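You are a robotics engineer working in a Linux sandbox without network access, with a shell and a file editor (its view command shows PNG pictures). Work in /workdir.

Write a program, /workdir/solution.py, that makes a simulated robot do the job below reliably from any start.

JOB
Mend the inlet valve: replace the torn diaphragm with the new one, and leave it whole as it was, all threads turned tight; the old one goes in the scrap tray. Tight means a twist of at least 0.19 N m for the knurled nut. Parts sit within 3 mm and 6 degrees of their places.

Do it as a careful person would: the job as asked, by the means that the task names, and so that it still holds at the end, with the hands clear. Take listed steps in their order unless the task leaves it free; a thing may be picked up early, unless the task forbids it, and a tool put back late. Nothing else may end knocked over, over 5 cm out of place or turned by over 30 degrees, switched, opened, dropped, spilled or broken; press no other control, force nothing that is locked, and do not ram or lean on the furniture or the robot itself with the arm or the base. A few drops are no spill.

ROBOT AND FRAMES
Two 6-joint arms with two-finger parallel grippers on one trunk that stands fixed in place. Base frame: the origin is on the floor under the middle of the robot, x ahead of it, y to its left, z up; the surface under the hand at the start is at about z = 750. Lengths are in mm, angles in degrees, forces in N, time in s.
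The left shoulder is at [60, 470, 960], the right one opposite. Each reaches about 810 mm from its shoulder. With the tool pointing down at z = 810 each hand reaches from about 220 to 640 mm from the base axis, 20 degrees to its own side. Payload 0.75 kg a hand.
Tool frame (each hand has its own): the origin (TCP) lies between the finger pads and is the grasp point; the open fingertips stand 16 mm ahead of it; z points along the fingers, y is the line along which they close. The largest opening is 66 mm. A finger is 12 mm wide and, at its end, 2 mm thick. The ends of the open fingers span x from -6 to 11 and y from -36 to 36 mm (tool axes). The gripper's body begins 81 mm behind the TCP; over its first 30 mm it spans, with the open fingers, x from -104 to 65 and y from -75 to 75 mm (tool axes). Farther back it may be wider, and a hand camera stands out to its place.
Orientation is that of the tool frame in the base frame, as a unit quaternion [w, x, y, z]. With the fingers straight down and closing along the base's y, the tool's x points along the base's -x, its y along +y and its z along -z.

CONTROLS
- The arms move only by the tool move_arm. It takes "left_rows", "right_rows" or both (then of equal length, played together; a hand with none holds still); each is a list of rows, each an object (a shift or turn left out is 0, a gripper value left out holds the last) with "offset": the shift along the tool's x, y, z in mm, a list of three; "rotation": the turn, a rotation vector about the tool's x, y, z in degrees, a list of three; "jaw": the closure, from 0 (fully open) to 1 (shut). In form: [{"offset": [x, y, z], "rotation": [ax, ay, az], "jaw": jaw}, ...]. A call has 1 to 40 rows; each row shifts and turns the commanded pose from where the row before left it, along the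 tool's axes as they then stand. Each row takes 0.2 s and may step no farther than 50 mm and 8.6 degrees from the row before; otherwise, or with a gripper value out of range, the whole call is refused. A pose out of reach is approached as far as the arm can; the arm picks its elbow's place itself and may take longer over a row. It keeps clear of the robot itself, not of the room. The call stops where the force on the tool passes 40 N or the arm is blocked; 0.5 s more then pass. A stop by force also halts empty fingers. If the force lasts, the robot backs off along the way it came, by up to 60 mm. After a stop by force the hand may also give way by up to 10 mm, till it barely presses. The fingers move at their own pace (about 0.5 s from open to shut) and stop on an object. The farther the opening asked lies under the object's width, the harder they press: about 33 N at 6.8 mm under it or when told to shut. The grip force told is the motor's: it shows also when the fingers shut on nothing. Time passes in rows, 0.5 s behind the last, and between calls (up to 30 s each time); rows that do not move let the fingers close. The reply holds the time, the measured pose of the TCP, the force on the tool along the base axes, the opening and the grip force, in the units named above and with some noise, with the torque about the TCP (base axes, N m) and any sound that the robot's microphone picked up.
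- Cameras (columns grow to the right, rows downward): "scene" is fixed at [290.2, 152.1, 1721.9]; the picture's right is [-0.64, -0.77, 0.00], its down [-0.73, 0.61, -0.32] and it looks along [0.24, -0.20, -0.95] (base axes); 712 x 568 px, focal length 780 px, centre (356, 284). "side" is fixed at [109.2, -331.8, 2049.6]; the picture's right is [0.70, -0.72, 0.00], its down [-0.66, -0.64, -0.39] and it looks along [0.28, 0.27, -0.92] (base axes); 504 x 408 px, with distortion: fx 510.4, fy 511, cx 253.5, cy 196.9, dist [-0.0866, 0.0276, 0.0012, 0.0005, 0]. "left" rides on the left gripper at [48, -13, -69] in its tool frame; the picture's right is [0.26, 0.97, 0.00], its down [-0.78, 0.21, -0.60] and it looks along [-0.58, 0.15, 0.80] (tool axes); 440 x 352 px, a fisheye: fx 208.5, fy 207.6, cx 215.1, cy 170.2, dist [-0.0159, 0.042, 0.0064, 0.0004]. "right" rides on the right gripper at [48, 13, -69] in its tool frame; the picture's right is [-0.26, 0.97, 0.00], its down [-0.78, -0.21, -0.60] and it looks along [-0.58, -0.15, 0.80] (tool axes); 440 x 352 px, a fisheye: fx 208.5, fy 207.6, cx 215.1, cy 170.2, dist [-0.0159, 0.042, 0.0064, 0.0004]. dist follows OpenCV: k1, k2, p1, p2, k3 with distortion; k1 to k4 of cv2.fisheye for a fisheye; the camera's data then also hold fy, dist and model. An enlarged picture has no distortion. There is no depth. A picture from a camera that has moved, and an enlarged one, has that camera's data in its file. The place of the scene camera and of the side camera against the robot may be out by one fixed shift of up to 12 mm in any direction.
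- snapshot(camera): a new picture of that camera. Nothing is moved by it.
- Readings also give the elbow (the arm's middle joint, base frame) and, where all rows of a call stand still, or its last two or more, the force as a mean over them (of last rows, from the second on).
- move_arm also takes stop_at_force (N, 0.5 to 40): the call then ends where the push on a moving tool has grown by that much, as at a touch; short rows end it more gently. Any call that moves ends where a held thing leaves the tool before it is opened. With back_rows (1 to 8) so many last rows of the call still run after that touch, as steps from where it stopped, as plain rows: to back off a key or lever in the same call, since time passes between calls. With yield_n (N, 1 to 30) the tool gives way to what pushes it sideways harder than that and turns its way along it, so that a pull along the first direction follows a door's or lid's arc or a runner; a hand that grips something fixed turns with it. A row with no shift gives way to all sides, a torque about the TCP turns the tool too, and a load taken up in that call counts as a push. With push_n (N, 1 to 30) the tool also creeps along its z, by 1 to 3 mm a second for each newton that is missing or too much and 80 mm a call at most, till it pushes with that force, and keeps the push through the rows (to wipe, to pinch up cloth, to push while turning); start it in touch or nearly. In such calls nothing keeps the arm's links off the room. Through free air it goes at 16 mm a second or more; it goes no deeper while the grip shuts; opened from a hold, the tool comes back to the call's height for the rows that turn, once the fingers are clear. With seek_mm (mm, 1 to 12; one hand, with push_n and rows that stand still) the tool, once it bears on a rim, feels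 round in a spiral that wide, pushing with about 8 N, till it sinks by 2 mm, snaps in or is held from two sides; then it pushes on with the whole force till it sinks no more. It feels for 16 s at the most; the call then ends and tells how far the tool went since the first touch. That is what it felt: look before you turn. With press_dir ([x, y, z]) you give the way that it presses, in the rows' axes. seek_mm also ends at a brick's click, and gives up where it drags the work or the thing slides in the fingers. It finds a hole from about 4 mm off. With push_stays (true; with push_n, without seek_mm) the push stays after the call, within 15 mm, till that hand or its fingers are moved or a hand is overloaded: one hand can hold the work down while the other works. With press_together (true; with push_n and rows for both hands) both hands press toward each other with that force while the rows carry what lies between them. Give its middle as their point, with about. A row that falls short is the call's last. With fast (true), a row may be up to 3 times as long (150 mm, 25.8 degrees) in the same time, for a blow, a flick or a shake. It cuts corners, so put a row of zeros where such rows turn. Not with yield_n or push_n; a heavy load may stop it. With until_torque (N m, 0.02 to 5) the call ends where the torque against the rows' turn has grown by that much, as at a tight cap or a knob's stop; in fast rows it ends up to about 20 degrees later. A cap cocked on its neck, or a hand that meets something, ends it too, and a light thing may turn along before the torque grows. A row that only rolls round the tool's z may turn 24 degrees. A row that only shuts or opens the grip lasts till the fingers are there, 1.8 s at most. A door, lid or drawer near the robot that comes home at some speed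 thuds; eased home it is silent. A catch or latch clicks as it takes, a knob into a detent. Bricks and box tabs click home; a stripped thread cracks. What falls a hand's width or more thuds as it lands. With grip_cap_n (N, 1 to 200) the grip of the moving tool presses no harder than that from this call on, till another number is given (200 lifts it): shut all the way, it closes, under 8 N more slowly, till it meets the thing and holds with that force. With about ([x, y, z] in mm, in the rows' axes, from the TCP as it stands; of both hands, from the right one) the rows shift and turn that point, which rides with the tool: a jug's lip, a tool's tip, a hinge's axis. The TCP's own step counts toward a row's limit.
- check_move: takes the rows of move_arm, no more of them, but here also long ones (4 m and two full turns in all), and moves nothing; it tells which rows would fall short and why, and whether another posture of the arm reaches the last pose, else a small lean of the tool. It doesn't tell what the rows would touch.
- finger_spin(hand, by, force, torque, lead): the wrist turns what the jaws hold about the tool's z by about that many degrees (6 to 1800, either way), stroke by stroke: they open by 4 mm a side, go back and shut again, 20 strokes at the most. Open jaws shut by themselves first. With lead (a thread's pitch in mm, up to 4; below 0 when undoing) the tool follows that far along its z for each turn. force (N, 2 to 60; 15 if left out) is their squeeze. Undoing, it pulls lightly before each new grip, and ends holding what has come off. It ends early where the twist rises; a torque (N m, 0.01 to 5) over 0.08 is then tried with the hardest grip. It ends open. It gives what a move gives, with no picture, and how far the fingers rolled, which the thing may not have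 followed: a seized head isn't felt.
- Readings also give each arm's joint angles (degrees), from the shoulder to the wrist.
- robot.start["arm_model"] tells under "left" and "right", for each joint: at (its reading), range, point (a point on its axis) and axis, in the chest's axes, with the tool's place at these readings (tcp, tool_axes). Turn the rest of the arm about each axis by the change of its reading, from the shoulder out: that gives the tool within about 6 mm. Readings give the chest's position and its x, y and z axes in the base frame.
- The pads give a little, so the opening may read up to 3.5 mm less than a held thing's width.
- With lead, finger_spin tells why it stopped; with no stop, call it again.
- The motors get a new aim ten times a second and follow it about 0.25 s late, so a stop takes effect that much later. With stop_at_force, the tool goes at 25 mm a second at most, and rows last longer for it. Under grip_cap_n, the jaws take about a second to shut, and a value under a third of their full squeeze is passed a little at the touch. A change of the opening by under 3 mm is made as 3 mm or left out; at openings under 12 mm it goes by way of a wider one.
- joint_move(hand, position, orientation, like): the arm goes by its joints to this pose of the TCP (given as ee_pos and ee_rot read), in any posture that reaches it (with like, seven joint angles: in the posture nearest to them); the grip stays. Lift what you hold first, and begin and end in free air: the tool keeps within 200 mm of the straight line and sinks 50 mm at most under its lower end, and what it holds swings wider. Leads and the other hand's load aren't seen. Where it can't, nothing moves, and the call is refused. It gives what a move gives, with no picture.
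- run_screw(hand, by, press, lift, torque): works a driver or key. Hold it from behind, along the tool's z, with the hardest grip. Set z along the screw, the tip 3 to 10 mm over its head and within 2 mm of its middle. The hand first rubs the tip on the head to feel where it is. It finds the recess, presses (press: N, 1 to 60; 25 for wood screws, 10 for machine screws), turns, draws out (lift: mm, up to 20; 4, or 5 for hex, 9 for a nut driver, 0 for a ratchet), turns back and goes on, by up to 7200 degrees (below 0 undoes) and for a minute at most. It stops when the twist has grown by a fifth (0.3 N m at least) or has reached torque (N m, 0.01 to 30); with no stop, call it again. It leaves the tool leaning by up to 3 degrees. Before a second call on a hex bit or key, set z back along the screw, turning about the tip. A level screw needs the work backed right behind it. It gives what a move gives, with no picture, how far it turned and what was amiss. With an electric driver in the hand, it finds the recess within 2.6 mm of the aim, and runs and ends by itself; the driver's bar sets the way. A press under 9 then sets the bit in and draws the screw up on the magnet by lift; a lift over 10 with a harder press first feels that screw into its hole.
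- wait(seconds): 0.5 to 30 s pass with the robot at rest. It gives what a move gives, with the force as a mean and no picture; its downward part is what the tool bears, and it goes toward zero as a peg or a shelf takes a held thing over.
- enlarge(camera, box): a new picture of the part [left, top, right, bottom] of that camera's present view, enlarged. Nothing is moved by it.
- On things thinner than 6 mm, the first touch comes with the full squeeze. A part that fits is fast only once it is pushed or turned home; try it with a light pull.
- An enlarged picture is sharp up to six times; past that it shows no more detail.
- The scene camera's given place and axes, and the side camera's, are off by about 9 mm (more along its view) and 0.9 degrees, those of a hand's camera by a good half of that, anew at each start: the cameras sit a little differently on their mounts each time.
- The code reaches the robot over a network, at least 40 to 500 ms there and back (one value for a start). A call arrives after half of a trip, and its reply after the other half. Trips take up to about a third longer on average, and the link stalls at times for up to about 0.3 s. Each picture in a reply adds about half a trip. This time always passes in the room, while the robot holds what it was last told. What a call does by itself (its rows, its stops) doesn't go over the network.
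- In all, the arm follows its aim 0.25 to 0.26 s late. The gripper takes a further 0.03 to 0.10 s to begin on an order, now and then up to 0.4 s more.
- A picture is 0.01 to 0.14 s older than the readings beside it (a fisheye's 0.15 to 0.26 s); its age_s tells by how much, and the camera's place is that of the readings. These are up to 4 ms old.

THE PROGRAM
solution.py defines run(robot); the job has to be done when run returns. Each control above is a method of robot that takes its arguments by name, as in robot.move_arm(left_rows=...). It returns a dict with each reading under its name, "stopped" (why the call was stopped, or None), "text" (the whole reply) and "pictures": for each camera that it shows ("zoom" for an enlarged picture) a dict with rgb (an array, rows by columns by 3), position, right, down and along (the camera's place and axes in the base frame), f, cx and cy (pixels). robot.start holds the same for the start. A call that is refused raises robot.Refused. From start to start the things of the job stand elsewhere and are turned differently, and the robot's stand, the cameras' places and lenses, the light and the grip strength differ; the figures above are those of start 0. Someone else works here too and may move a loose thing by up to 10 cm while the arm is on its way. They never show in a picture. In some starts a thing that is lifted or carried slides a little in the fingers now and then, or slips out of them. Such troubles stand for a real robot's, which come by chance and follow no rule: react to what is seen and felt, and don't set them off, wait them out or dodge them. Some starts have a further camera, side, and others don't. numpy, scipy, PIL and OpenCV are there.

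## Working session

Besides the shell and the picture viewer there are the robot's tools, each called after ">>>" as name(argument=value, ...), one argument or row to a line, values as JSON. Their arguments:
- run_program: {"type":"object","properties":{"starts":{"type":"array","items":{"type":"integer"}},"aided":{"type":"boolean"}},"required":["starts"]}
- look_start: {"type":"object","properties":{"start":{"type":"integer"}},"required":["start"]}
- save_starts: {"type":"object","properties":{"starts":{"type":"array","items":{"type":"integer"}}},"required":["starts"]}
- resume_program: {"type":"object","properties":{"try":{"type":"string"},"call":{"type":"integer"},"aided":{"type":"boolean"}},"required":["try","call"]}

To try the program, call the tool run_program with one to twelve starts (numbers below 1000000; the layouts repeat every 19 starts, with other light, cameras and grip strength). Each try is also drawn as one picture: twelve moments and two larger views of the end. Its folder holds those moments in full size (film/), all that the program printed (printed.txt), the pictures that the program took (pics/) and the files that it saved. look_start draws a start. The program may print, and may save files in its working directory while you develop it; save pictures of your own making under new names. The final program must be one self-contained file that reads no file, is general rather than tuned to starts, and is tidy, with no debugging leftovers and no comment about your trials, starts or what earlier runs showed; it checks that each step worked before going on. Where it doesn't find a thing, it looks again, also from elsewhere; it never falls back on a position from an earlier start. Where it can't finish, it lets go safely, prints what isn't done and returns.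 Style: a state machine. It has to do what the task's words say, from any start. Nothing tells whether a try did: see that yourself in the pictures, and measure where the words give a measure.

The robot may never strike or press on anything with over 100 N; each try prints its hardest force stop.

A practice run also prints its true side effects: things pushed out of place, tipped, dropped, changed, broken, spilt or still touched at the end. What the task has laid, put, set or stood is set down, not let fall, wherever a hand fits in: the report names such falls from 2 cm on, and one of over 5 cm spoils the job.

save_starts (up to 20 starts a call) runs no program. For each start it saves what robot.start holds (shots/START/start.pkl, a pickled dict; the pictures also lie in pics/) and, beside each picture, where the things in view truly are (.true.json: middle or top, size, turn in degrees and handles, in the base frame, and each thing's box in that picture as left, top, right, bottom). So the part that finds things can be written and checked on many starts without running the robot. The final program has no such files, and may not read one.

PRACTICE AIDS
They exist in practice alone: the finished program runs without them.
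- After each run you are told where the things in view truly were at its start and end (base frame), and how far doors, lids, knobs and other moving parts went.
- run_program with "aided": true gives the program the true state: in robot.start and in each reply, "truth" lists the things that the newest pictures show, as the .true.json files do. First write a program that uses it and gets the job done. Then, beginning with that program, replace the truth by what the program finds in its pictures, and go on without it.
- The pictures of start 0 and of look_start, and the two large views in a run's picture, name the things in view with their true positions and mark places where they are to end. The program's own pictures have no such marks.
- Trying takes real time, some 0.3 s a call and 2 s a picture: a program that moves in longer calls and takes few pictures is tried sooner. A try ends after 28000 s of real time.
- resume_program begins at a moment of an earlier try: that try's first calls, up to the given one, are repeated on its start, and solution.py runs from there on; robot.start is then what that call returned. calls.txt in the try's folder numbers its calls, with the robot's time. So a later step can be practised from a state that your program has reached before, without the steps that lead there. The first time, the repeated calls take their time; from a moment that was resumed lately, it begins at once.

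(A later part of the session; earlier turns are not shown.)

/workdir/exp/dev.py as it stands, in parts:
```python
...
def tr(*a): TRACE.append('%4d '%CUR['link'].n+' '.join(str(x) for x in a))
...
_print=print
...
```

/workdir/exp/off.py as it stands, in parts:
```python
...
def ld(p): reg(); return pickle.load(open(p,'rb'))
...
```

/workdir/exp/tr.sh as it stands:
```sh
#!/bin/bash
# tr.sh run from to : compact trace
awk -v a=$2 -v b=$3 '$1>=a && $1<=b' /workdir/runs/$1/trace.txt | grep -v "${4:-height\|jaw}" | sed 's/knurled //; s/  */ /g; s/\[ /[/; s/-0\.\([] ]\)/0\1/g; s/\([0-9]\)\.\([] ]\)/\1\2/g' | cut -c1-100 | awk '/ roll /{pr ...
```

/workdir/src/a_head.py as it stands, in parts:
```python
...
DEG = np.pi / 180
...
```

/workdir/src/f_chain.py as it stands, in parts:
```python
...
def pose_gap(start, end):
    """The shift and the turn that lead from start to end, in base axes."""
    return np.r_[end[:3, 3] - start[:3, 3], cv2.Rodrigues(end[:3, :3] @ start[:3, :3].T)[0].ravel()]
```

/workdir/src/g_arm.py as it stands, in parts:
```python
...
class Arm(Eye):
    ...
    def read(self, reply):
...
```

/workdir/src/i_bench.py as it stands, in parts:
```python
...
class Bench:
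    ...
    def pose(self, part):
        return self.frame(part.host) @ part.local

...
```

>>> run_program(
  starts=[1,2,3,5,7,8,9,16],
  aided=true,
)

```text
start 1: the program ran to its end; ended at 1441 s after 926 calls; force stops 0; side effects: none; picture: runs/039_start1/film.png
truly, at the start (base frame, mm): inlet valve body middle [471.0, -135.0, 816.0], turned -66.0 degrees; new diaphragm middle [463.0, -333.0, 770.0], turned -37.0 degrees; valve bonnet middle [471.0, -135.0, 832.0], turned -66.0 degrees; spacer ring middle [471.0, -135.0, 819.0], turned -66.0 degrees; solenoid coil middle [460.0, -139.0, 839.0], turned -66.0 degrees; yoke plate middle [471.0, -135.0, 857.0], turned -66.0 degrees; coil plug middle [439.0, -149.0, 842.0], turned -66.0 degrees; knurled nut middle [456.0, -100.0, 869.0], turned -66.0 degrees; knurled nut middle [486.0, -170.0, 869.0], turned -66.0 degrees; inlet scrap top [417.0, 141.0, 763.0], turned -86.0 degrees; scrap tray middle [417.0, 141.0, 770.0], turned -86.0 degrees; inlet valve parts board middle [491.0, -70.0, 754.0], turned -86.0 degrees; teal napkin middle [620.0, -505.0, 769.0], its own corners [[691.0, -513.0, 752.0], [665.0, -587.0, 751.0], [624.0, -536.0, 799.0], [642.0, -422.0, 751.0]], 26% lying open
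truly, at the end (base frame, mm): inlet valve body middle [469.0, -136.0, 816.0], turned -67.0 degrees; new diaphragm middle [469.0, -135.0, 800.0], turned 88.0 degrees; valve bonnet middle [469.0, -135.0, 832.0], turned -67.0 degrees; spacer ring middle [470.0, -134.0, 819.0], turned -67.0 degrees; solenoid coil middle [459.0, -139.0, 839.0], turned -67.0 degrees; yoke plate middle [469.0, -135.0, 857.0], turned -67.0 degrees; coil plug middle [437.0, -148.0, 842.0], turned -67.0 degrees; knurled nut middle [454.0, -101.0, 869.0], turned 170.0 degrees; knurled nut middle [484.0, -171.0, 869.0], turned 180.0 degrees; torn diaphragm middle [418.0, 142.0, 774.0], turned -116.0 degrees; inlet scrap top [418.0, 141.0, 763.0], turned -86.0 degrees; teal napkin middle [620.0, -505.0, 769.0], its own corners [[691.0, -513.0, 752.0], [665.0, -587.0, 751.0], [624.0, -536.0, 799.0], [642.0, -422.0, 751.0]], 26% lying open; scrap tray middle [418.0, 141.0, 770.0], turned -86.0 degrees; green shorts middle [702.0, 479.0, 781.0], its own corners (two of the hem, then the upper outer ends) [[742.0, 525.0, 751.0], [636.0, 506.0, 751.0], [624.0, 494.0, 784.0], [699.0, 584.0, 752.0]], the middle of its top edge [622.0, 444.0, 807.0], 22% lying open
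run_nuts_down: the knurled nut is not where it was @751
twists [0.35, 0.37]

start 2: the program ran to its end; ended at 205 s after 136 calls; force stops 0; side effects: none; picture: runs/039_start2/film.png
truly, at the start (base frame, mm): inlet valve body middle [471.0, -48.0, 816.0], turned -44.0 degrees; new diaphragm middle [473.0, -227.0, 770.0], turned 163.0 degrees; valve bonnet middle [471.0, -48.0, 832.0], turned -44.0 degrees; spacer ring middle [471.0, -48.0, 819.0], turned -44.0 degrees; solenoid coil middle [463.0, -57.0, 839.0], turned -44.0 degrees; yoke plate middle [471.0, -48.0, 857.0], turned -44.0 degrees; coil plug middle [447.0, -73.0, 842.0], turned -44.0 degrees; knurled nut middle [444.0, -22.0, 869.0], turned -44.0 degrees; knurled nut middle [499.0, -75.0, 869.0], turned -44.0 degrees; inlet scrap top [410.0, 187.0, 763.0], turned -88.0 degrees; scrap tray middle [410.0, 187.0, 770.0], turned -88.0 degrees; inlet valve parts board middle [476.0, -27.0, 754.0], turned -88.0 degrees
truly, at the end (base frame, mm): inlet valve body middle [471.0, -48.0, 816.0], turned -44.0 degrees; new diaphragm middle [473.0, -227.0, 770.0], turned 163.0 degrees; valve bonnet middle [471.0, -48.0, 832.0], turned -44.0 degrees; spacer ring middle [471.0, -48.0, 819.0], turned -44.0 degrees; solenoid coil middle [463.0, -57.0, 839.0], turned -44.0 degrees; yoke plate middle [471.0, -48.0, 857.0], turned -44.0 degrees; coil plug middle [447.0, -73.0, 842.0], turned -44.0 degrees; knurled nut middle [444.0, -22.0, 869.0], turned -44.0 degrees; knurled nut middle [499.0, -75.0, 869.0], turned -44.0 degrees; inlet scrap top [410.0, 187.0, 763.0], turned -88.0 degrees; scrap tray middle [410.0, 187.0, 770.0], turned -88.0 degrees; teal napkin middle [619.0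, -506.0, 769.0], its own corners [[691.0, -514.0, 752.0], [665.0, -587.0, 751.0], [624.0, -536.0, 799.0], [642.0, -422.0, 751.0]], 26% lying open; green shorts middle [702.0, 478.0, 781.0], its own corners (two of the hem, then the upper outer ends) [[743.0, 525.0, 751.0], [636.0, 505.0, 751.0], [624.0, 494.0, 784.0], [699.0, 584.0, 752.0]], the middle of its top edge [622.0, 444.0, 807.0], 22% lying open
bring_near: the right arm does not reach far enough @106
bring_near: the right arm does not reach far enough @113
bring_near: the right arm does not reach far enough @120
bring_near: the right arm does not reach far enough @127
bring_near: the right arm does not reach far enough @134
Not done: the job stops at bring_near, and the steps after it are left undone. @134
twists []

start 3: the program ran to its end; ended at 1247 s after 838 calls; force stops 0; side effects: none; picture: runs/039_start3/film.png
truly, at the start (base frame, mm): inlet valve body middle [486.0, -199.0, 816.0], turned -98.0 degrees; new diaphragm middle [536.0, -370.0, 770.0], turned 50.0 degrees; valve bonnet middle [486.0, -199.0, 832.0], turned -98.0 degrees; spacer ring middle [486.0, -199.0, 819.0], turned -98.0 degrees; solenoid coil middle [475.0, -197.0, 839.0], turned -98.0 degrees; yoke plate middle [486.0, -199.0, 857.0], turned -98.0 degrees; coil plug middle [451.0, -194.0, 842.0], turned -98.0 degrees; knurled nut middle [491.0, -161.0, 869.0], turned -98.0 degrees; knurled nut middle [481.0, -236.0, 869.0], turned -98.0 degrees; inlet scrap top [443.0, 84.0, 763.0], turned -87.0 degrees; scrap tray middle [443.0, 84.0, 770.0], turned -87.0 degrees; inlet valve parts board middle [514.0, -128.0, 754.0], turned -87.0 degrees; teal napkin middle [669.0, -556.0, 769.0], its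 own corners [[741.0, -564.0, 752.0], [715.0, -637.0, 751.0], [674.0, -586.0, 799.0], [692.0, -472.0, 751.0]], 26% lying open
truly, at the end (base frame, mm): inlet valve body middle [482.0, -197.0, 816.0], turned -95.0 degrees; new diaphragm middle [483.0, -196.0, 800.0], turned 148.0 degrees; valve bonnet middle [483.0, -197.0, 832.0], turned -95.0 degrees; spacer ring middle [483.0, -197.0, 819.0], turned -95.0 degrees; solenoid coil middle [472.0, -196.0, 839.0], turned -95.0 degrees; yoke plate middle [482.0, -197.0, 857.0], turned -95.0 degrees; coil plug middle [448.0, -194.0, 842.0], turned -95.0 degrees; knurled nut middle [486.0, -159.0, 869.0], turned 169.0 degrees; knurled nut middle [479.0, -234.0, 869.0], turned 145.0 degrees; torn diaphragm middle [444.0, 83.0, 774.0], turned -117.0 degrees; inlet scrap top [443.0, 83.0, 763.0], turned -87.0 degrees; teal napkin middle [669.0, -556.0, 769.0], its own corners [[741.0, -564.0, 752.0], [715.0, -637.0, 751.0], [674.0, -586.0, 799.0], [692.0, -472.0, 751.0]], 26% lying open; inlet valve parts board middle [514.0, -128.0, 754.0], turned -87.0 degrees; scrap tray middle [443.0, 83.0, 770.0], turned -87.0 degrees
build_up: the yoke is not where it was @524
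run_nuts_down: the valve is not where it was @657
twists [0.31, 0.33]

start 5: the program ran to its end; ended at 1056 s after 760 calls; force stops 0; side effects: none; picture: runs/039_start5/film.png
truly, at the start (base frame, mm): inlet valve body middle [448.0, -82.0, 816.0], turned -87.0 degrees; new diaphragm middle [418.0, -215.0, 770.0], turned -129.0 degrees; valve bonnet middle [448.0, -82.0, 832.0], turned -87.0 degrees; spacer ring middle [448.0, -82.0, 819.0], turned -87.0 degrees; solenoid coil middle [437.0, -83.0, 839.0], turned -87.0 degrees; yoke plate middle [448.0, -82.0, 857.0], turned -87.0 degrees; coil plug middle [413.0, -84.0, 842.0], turned -87.0 degrees; knurled nut middle [446.0, -45.0, 869.0], turned -87.0 degrees; knurled nut middle [450.0, -120.0, 869.0], turned -87.0 degrees; inlet scrap top [435.0, 162.0, 763.0], turned -97.0 degrees; scrap tray middle [435.0, 162.0, 770.0], turned -97.0 degrees; inlet valve parts board middle [470.0, -58.0, 754.0], turned -97.0 degrees; inlet valve leaflet middle [754.0, -98.0, 883.0], turned -93.0 degrees
truly, at the end (base frame, mm): inlet valve body middle [432.0, -85.0, 816.0], turned -81.0 degrees; new diaphragm middle [433.0, -85.0, 800.0], turned -10.0 degrees; valve bonnet middle [432.0, -84.0, 832.0], turned -81.0 degrees; spacer ring middle [432.0, -84.0, 819.0], turned -82.0 degrees; solenoid coil middle [421.0, -85.0, 839.0], turned -85.0 degrees; yoke plate middle [433.0, -84.0, 857.0], turned -81.0 degrees; coil plug middle [398.0, -87.0, 842.0], turned -85.0 degrees; knurled nut middle [427.0, -47.0, 869.0], turned -176.0 degrees; knurled nut middle [438.0, -122.0, 869.0], turned 149.0 degrees; torn diaphragm middle [435.0, 163.0, 774.0], turned -97.0 degrees; inlet scrap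 top [435.0, 162.0, 763.0], turned -97.0 degrees; scrap tray middle [435.0, 162.0, 770.0], turned -97.0 degrees; teal napkin middle [619.0, -506.0, 769.0], its own corners [[691.0, -514.0, 752.0], [665.0, -587.0, 751.0], [624.0, -536.0, 799.0], [642.0, -422.0, 751.0]], 26% lying open; green shorts middle [702.0, 478.0, 781.0], its own corners (two of the hem, then the upper outer ends) [[743.0, 525.0, 751.0], [636.0, 505.0, 751.0], [624.0, 494.0, 784.0], [699.0, 584.0, 752.0]], the middle of its top edge [622.0, 444.0, 807.0], 22% lying open
twists [0.37, 0.45]

start 7: the program ran to its end; ended at 669 s after 485 calls; force stops 0; side effects: none; picture: runs/039_start7/film.png
truly, at the start (base frame, mm): inlet valve body middle [457.0, 55.0, 816.0], turned -91.0 degrees; new diaphragm middle [411.0, -187.0, 770.0], turned 10.0 degrees; valve bonnet middle [457.0, 55.0, 832.0], turned -91.0 degrees; spacer ring middle [457.0, 55.0, 819.0], turned -91.0 degrees; solenoid coil middle [446.0, 56.0, 839.0], turned -91.0 degrees; yoke plate middle [457.0, 55.0, 857.0], turned -91.0 degrees; coil plug middle [422.0, 56.0, 842.0], turned -91.0 degrees; knurled nut middle [458.0, 93.0, 869.0], turned -91.0 degrees; knurled nut middle [457.0, 17.0, 869.0], turned -91.0 degrees; inlet scrap top [423.0, 244.0, 763.0], turned -93.0 degrees; scrap tray middle [423.0, 244.0, 770.0], turned -93.0 degrees; inlet valve parts board middle [470.0, 25.0, 754.0], turned -93.0 degrees
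truly, at the end (base frame, mm): inlet valve body middle [447.0, 79.0, 816.0], turned -168.0 degrees; new diaphragm middle [282.0, 41.0, 761.0], turned 44.0 degrees; plunger middle [447.0, 79.0, 819.0], turned -168.0 degrees; return spring middle [447.0, 79.0, 835.0], turned -168.0 degrees; valve bonnet middle [286.0, 220.0, 781.0], turned 120.0 degrees; spacer ring middle [286.0, 220.0, 768.0], turned 120.0 degrees; solenoid coil middle [536.0, 427.0, 765.0], turned -149.0 degrees; yoke plate middle [432.0, 428.0, 754.0], turned -180.0 degrees; coil plug middle [524.0, 447.0, 768.0], turned -149.0 degrees; knurled nut middle [528.0, 284.0, 766.0], turned 32.0 degrees; knurled nut middle [326.0, 312.0, 757.0], turned -54.0 degrees; torn diaphragm middle [447.0, 78.0, 800.0], turned -168.0 degrees; inlet scrap top [422.0, 245.0, 763.0], turned -93.0 degrees; scrap tray middle [422.0, 245.0, 770.0], turned -93.0 degrees; teal napkin middle [620.0, -455.0, 769.0], its own corners [[691.0, -463.0, 752.0], [665.0, -537.0, 751.0], [624.0, -486.0, 799.0], [642.0, -372.0, 751.0]], 26% lying open; green shorts middle [702.0, 529.0, 781.0], its own corners (two of the hem, then the upper outer ends) [[742.0, 575.0, 751.0], [636.0, 556.0, 751.0], [624.0, 544.0, 784.0], [699.0, 634.0, 752.0]], the middle of its top edge [622.0, 494.0, 807.0], 22% lying open
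take_off_nuts: the valve is not where it was @170
take_off_nuts: the valve is not where it was @250
move_plunger: a pose is beyond the left arm's joints @451
move_plunger: a pose is beyond the left arm's joints @459
move_plunger: a pose is beyond the left arm's joints @467
move_plunger: a pose is beyond the left arm's joints @475
move_plunger: a pose is beyond the left arm's joints @483
Not done: the job stops at move_plunger, and the steps after it are left undone. @483
twists []

start 8: the program ran to its end; ended at 1444 s after 889 calls; force stops 0; side effects: none; picture: runs/039_start8/film.png
truly, at the start (base frame, mm): inlet valve body middle [567.0, -200.0, 816.0], turned -128.0 degrees; new diaphragm middle [435.0, -279.0, 767.0], turned -160.0 degrees; valve bonnet middle [567.0, -200.0, 832.0], turned -128.0 degrees; spacer ring middle [567.0, -200.0, 819.0], turned -128.0 degrees; solenoid coil middle [558.0, -193.0, 839.0], turned -128.0 degrees; yoke plate middle [567.0, -200.0, 857.0], turned -128.0 degrees; coil plug middle [539.0, -178.0, 842.0], turned -128.0 degrees; knurled nut middle [590.0, -170.0, 869.0], turned -128.0 degrees; knurled nut middle [544.0, -230.0, 869.0], turned -128.0 degrees; inlet scrap top [500.0, 85.0, 763.0], turned -90.0 degrees; scrap tray middle [500.0, 85.0, 770.0], turned -90.0 degrees; inlet valve parts board middle [560.0, -130.0, 754.0], turned -90.0 degrees
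truly, at the end (base frame, mm): inlet valve body middle [565.0, -202.0, 816.0], turned -130.0 degrees; new diaphragm middle [564.0, -202.0, 800.0], turned -123.0 degrees; valve bonnet middle [565.0, -202.0, 832.0], turned -130.0 degrees; spacer ring middle [565.0, -203.0, 819.0], turned -130.0 degrees; solenoid coil middle [556.0, -196.0, 839.0], turned -130.0 degrees; yoke plate middle [565.0, -202.0, 857.0], turned -130.0 degrees; coil plug middle [538.0, -181.0, 842.0], turned -130.0 degrees; knurled nut middle [589.0, -173.0, 869.0], turned 135.0 degrees; knurled nut middle [540.0, -231.0, 869.0], turned 107.0 degrees; torn diaphragm middle [499.0, 85.0, 774.0], turned -92.0 degrees; inlet scrap top [499.0, 84.0, 763.0], turned -90.0 degrees
twists [0.29, 0.36]

start 9: the program ran to its end; ended at 1173 s after 902 calls; force stops 0; side effects: none; picture: runs/039_start9/film.png
truly, at the start (base frame, mm): inlet valve body middle [469.0, 47.0, 816.0], turned -75.0 degrees; new diaphragm middle [482.0, -121.0, 770.0], turned -99.0 degrees; valve bonnet middle [469.0, 47.0, 832.0], turned -75.0 degrees; spacer ring middle [469.0, 47.0, 819.0], turned -75.0 degrees; solenoid coil middle [458.0, 44.0, 839.0], turned -75.0 degrees; yoke plate middle [469.0, 47.0, 857.0], turned -75.0 degrees; coil plug middle [435.0, 38.0, 842.0], turned -75.0 degrees; knurled nut middle [459.0, 84.0, 869.0], turned -75.0 degrees; knurled nut middle [479.0, 11.0, 869.0], turned -75.0 degrees; inlet scrap top [459.0, 272.0, 763.0], turned -96.0 degrees; inlet valve parts board middle [498.0, 52.0, 754.0], turned -96.0 degrees; scrap tray middle [459.0, 272.0, 770.0], turned -96.0 degrees
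truly, at the end (base frame, mm): inlet valve body middle [468.0, 51.0, 816.0], turned -74.0 degrees; new diaphragm middle [468.0, 51.0, 800.0], turned -142.0 degrees; valve bonnet middle [468.0, 52.0, 832.0], turned -74.0 degrees; spacer ring middle [468.0, 52.0, 819.0], turned -75.0 degrees; solenoid coil middle [457.0, 49.0, 839.0], turned -75.0 degrees; yoke plate middle [468.0, 51.0, 857.0], turned -74.0 degrees; coil plug middle [435.0, 43.0, 842.0], turned -75.0 degrees; knurled nut middle [457.0, 88.0, 869.0], turned 179.0 degrees; knurled nut middle [478.0, 15.0, 869.0], turned 146.0 degrees; torn diaphragm middle [460.0, 273.0, 774.0], turned -7.0 degrees; inlet scrap top [459.0, 272.0, 763.0], turned -96.0 degrees; scrap tray middle [459.0, 272.0, 770.0], turned -96.0 degrees; teal napkin middle [620.0, -405.0, 769.0], its own corners [[691.0, -413.0, 752.0], [665.0, -487.0, 751.0], [624.0, -436.0, 799.0], [642.0, -322.0, 751.0]], 26% lying open
bring_near: the new diaphragm is not where it was @111
bring_near: the new diaphragm does not come free @143
bring_near: the new diaphragm does not come free @173
twists [0.41, 0.35]

start 16: the program ran to its end; ended at 1476 s after 967 calls; force stops 0; side effects: none; picture: runs/039_start16/film.png
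truly, at the start (base frame, mm): inlet valve body middle [445.0, -32.0, 816.0], turned -76.0 degrees; new diaphragm middle [411.0, 134.0, 770.0], turned 66.0 degrees; valve bonnet middle [445.0, -32.0, 832.0], turned -76.0 degrees; solenoid coil middle [433.0, -35.0, 839.0], turned -76.0 degrees; yoke plate middle [445.0, -32.0, 857.0], turned -76.0 degrees; coil plug middle [411.0, -40.0, 842.0], turned -76.0 degrees; knurled nut middle [435.0, 5.0, 869.0], turned -76.0 degrees; knurled nut middle [454.0, -69.0, 869.0], turned -76.0 degrees; inlet scrap top [408.0, 238.0, 763.0], turned -89.0 degrees; scrap tray middle [408.0, 238.0, 770.0], turned -89.0 degrees; inlet valve parts board middle [471.0, 24.0, 754.0], turned -89.0 degrees; inlet valve leaflet middle [750.0, 69.0, 883.0], turned -103.0 degrees
truly, at the end (base frame, mm): inlet valve body middle [445.0, -27.0, 816.0], turned -75.0 degrees; new diaphragm middle [444.0, -27.0, 800.0], turned 7.0 degrees; plunger middle [444.0, -27.0, 819.0], turned -59.0 degrees; return spring middle [445.0, -27.0, 835.0], turned -60.0 degrees; valve bonnet middle [444.0, -28.0, 832.0], turned -76.0 degrees; spacer ring middle [444.0, -28.0, 819.0], turned -75.0 degrees; solenoid coil middle [433.0, -30.0, 839.0], turned -76.0 degrees; yoke plate middle [444.0, -27.0, 857.0], turned -76.0 degrees; coil plug middle [411.0, -36.0, 842.0], turned -76.0 degrees; knurled nut middle [435.0, 10.0, 869.0], turned -178.0 degrees; knurled nut middle [454.0, -64.0, 869.0], turned 169.0 degrees; torn diaphragm middle [406.0, 239.0, 774.0], turned -28.0 degrees; inlet scrap top [408.0, 240.0, 763.0], turned -89.0 degrees; scrap tray middle [408.0, 240.0, 770.0], turned -89.0 degrees; teal napkin middle [620.0, -455.0, 769.0],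 its own corners [[691.0, -463.0, 752.0], [665.0, -537.0, 751.0], [624.0, -486.0, 799.0], [642.0, -372.0, 751.0]], 26% lying open; green shorts middle [702.0, 529.0, 781.0], its own corners (two of the hem, then the upper outer ends) [[742.0, 575.0, 751.0], [636.0, 556.0, 751.0], [624.0, 544.0, 784.0], [699.0, 634.0, 752.0]], the middle of its top edge [622.0, 494.0, 807.0], 22% lying open
strip: the grip on the yoke is 41.0 mm wide @358
strip: the bonnet has slipped out of the fingers @426
move_plunger: the new diaphragm is not where it was @466
twists [0.35, 0.4]
```

```bash
cd /workdir
exp/tr.sh 039_start7 137 290 "jaw\|l knurled nut 0"
```

```text
 137 settle [-0.4 0.9 0.9]
 138 see#40 l valve 0.65 n228 [0.5 -0.3 0 -0.1 0.1 0 ]
 138 see#41 l valve 0.64 n226 [0.6 -0.4 0 -0.1 0.2 0 ]
 139 settle [-1.1 0.5 -0.9]
 141 shove [-8 9 2] [452.6 94.5 797.9] [14 -13 -2] yaw 89.5
 142 shove [-10 10 2] [452.4 94.6 798 ] [23 -20 -3] yaw 89.4
 143 shove [-12 12 2] [452.3 94.7 798 ] [22 -18 -1] yaw 89.5
 144 shove [-13 13 2] [452.2 94.9 798 ] [24 -20 -1] yaw 89.5
 145 shove [-15 15 3] [451.9 95 798.1] [23 -20 0] yaw 89.5
 146 shove [-16 17 4] [451.1 96.4 797.8] [14 -14 0] yaw 89.5
 147 shove [-18 18 4] [449.6 97.8 798 ] [23 -19 -1] yaw 89.0
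 148 shove [-18 19 5] [448.6 98.6 797.8] [22 -21 0] yaw 88.7
 149 shove [-19 20 6] [445.8 101.4 797.9] [18 -17 0] yaw 87.0
 150 shove [-18 21 6] [444.1 102.9 797.8] [22 -21 0] yaw 87.3
 151 shove [-19 22 7] [441.9 105.8 797.7] [23 -22 0] yaw 87.5
 152 shove [-20 21 8] [437.7 111 798 ] [16 -15 0] yaw 85.9
 153 shove [-19 20 9] [434.2 114.3 798.2] [22 -20 -1] yaw 86.4
 154 shove [-19 19 9] [431 117.4 798.3] [19 -18 -1] yaw 87.2
 159 see#42 l valve 0.73 n328 [-0.1 0.1 1.1 -0.1 0 0.4]
 159 dragged [1.9 2 0 0 0 -1.9]
 159 spot torn diaphragm [284 120 745]
 159 spot bonnet [280 220 745]
 159 spot yoke [428 428 745]
 159 spot coil [532 416 745]
 159 spot nut [524 284 754]
 159 spot nut [320 312 745]
 159 === STATE take_off_nuts t 224
 159 UNSCREW left nut t 224
 163 see#43 l valve 0.92 n424 [0.1 1 0.5 0.1 -0.1 0 ]
 163 height 0.2 count 0.0
 164 settle [-1.2 0.1 -2.9]
 165 settle [-0.1 0.5 0.7]
141/0.02  170 see#45 l valve 0.29 n116 [-0.1 -5.5 2.4 0.4 0 -1.2]
 170 see#46 l valve 0.51 n189 [-0.2 -10.2 2.9 0.1 -0.1 -1.4]
 170 PRINT take_off_nuts: the valve is not where it was
 170 RECOVER None
 178 see#47 l valve 0.90 n321 [-1.2 0.6 -0.1 0.2 0.2 0.3]
 178 === STATE take_off_nuts t 253
 178 UNSCREW left nut t 253
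 181 see#48 l valve 0.87 n385 [0.1 -0.9 -1.3 0.1 0.1 0.1]
 181 height 0.5 count 0.8
 182 settle [-0.1 -1.1 -0.1]
 186 settle [-0.4 0.4 -0.7]
141/-0.04  191 see#50 l valve 0.86 n315 [0.3 -1 1.2 0.2 0 -1.5]
 191 height 1.4 count 1.7
 191 settle [0.8 0 1.3]
141/-0.02  196 see#52 l valve 0.83 n315 [-0.1 0.8 0.1 0.2 0 0.6]
 196 height 2.1 count 2.5
 197 settle [0.1 0.4 0.9]
141/-0.10  202 see#54 l valve 0.87 n321 [0.4 0.5 0.1 0.2 -0.1 -0.7]
 202 height 2.8 count 3.4
 202 settle [-0.6 0.2 0.4]
141/-0.01  207 see#56 l valve 0.86 n317 [-0.9 -1 -0.2 0.1 0.1 -0.6]
 207 height 3.5 count 4.2
 207 settle [0 0.6 1.1]
141/-0.01  212 see#58 l valve 0.85 n324 [0.4 1.2 0.1 0.1 0 0.3]
 212 height 4.5 count 5.0
 214 settle [0.3 -0.4 0.5]
141/0.00  219 see#60 l valve 0.87 n323 [-0.7 -0.3 -0.6 0 0.1 -0.1]
 219 height 5.1 count 5.9
 220 settle [-0.3 0.1 -0.6]
141/0.00  225 see#62 l nut@hand 0.64 n118 [-0.2 -0.1 0.1 -0.2 0.2 0 ]
 225 lift True
 225 PICK left nut t 330
 225 spot nut [524 284 754]
 225 SET_DOWN left nut t 330
 230 see#63 l nut@hand 0.68 n128 [-0.2 -0.2 -0.4 -0.1 0 0 ]
 232 settle [-1.3 -0.5 -1.1]
 234 sink left 3.0 [-1.4 -1 ] F 8.1
 238 UNSCREW left nut t 348
 242 see#65 l valve 0.89 n309 [0 0.9 -0.8 0.1 0.1 1.5]
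 242 height -0.3 count 0.0
 243 settle [1 1.1 -0.6]
 245 settle [0.6 0.2 1.2]
141/-0.01  250 see#67 l valve 0.09 n28 [3.3 -0.8 0 0 0.1 -0.2]
 250 see#68 l valve 0.11 n41 [-5.4 12.5 -0.1 0 0 -0.3]
 250 PRINT take_off_nuts: the valve is not where it was
 250 RECOVER None
 258 see#69 l valve 0.18 n83 [0.6 -8.6 0.6 2.3 1.3 5.1]
 259 see#70 l valve 0.14 n53 [-2.3 2.5 -0.5 0.9 -2.3 2.7]
 260 see#71 l valve 0.17 n66 [4.4 -19 -4.4 4.8 0.1 -4.8]
 261 see#72 l valve 0.08 n31 [3.3 5.9 0.1 0 -0.5 1 ]
 265 see#73 l valve 0.09 n34 [-2 -5.1 2.1 0.3 -1 0.7]
 266 see#74 l valve 0.19 n73 [-0.6 4.5 -0.3 2 -1.3 -5.3]
 267 see#75 l valve 0.10 n34 [4.5 14.8 -5.1 -2.3 1.4 -3.1]
 268 see#76 l valve 0.13 n43 [10 6.4 -0.7 -1.9 4.1 -20.6]
 272 see#77 l valve 0.12 n39 [4.3 -0.9 0.9 1.1 1.1 -9.8]
 273 see#78 l valve 0.86 n339 [0.7 -15.2 -0.1 0.1 -0.2 -35.5]
 273 === STATE take_off_nuts t 397
 273 DRAG [471 55 754] [441 80 754]
 277 settle [0.6 -0.1 -0.6]
 278 see#79 l valve 0.86 n437 [0.2 -1.2 -0.3 0 -0.1 0.1]
 279 settle [0.1 -0.7 1.9]
 280 see#80 l valve 0.80 n386 [-0.1 -0.8 -1.3 -0.2 -0.1 0.1]
 281 settle [0.1 -1.2 0.4]
 282 see#81 l valve 0.77 n303 [-0.5 0.4 0.5 0.1 0 -0.1]
 286 settle [0.2 1.6 -1.7]
 288 shove [-9 8 2] [431.6 47.8 799.8] [19 -20 -1] yaw -169.3
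 289 shove [-11 9 3] [431.5 48.5 799.8] [22 -23 -2] yaw -169.1
 290 shove [-13 10 2] [430.6 48.9 800 ] [24 -24 -3] yaw -169.2
```

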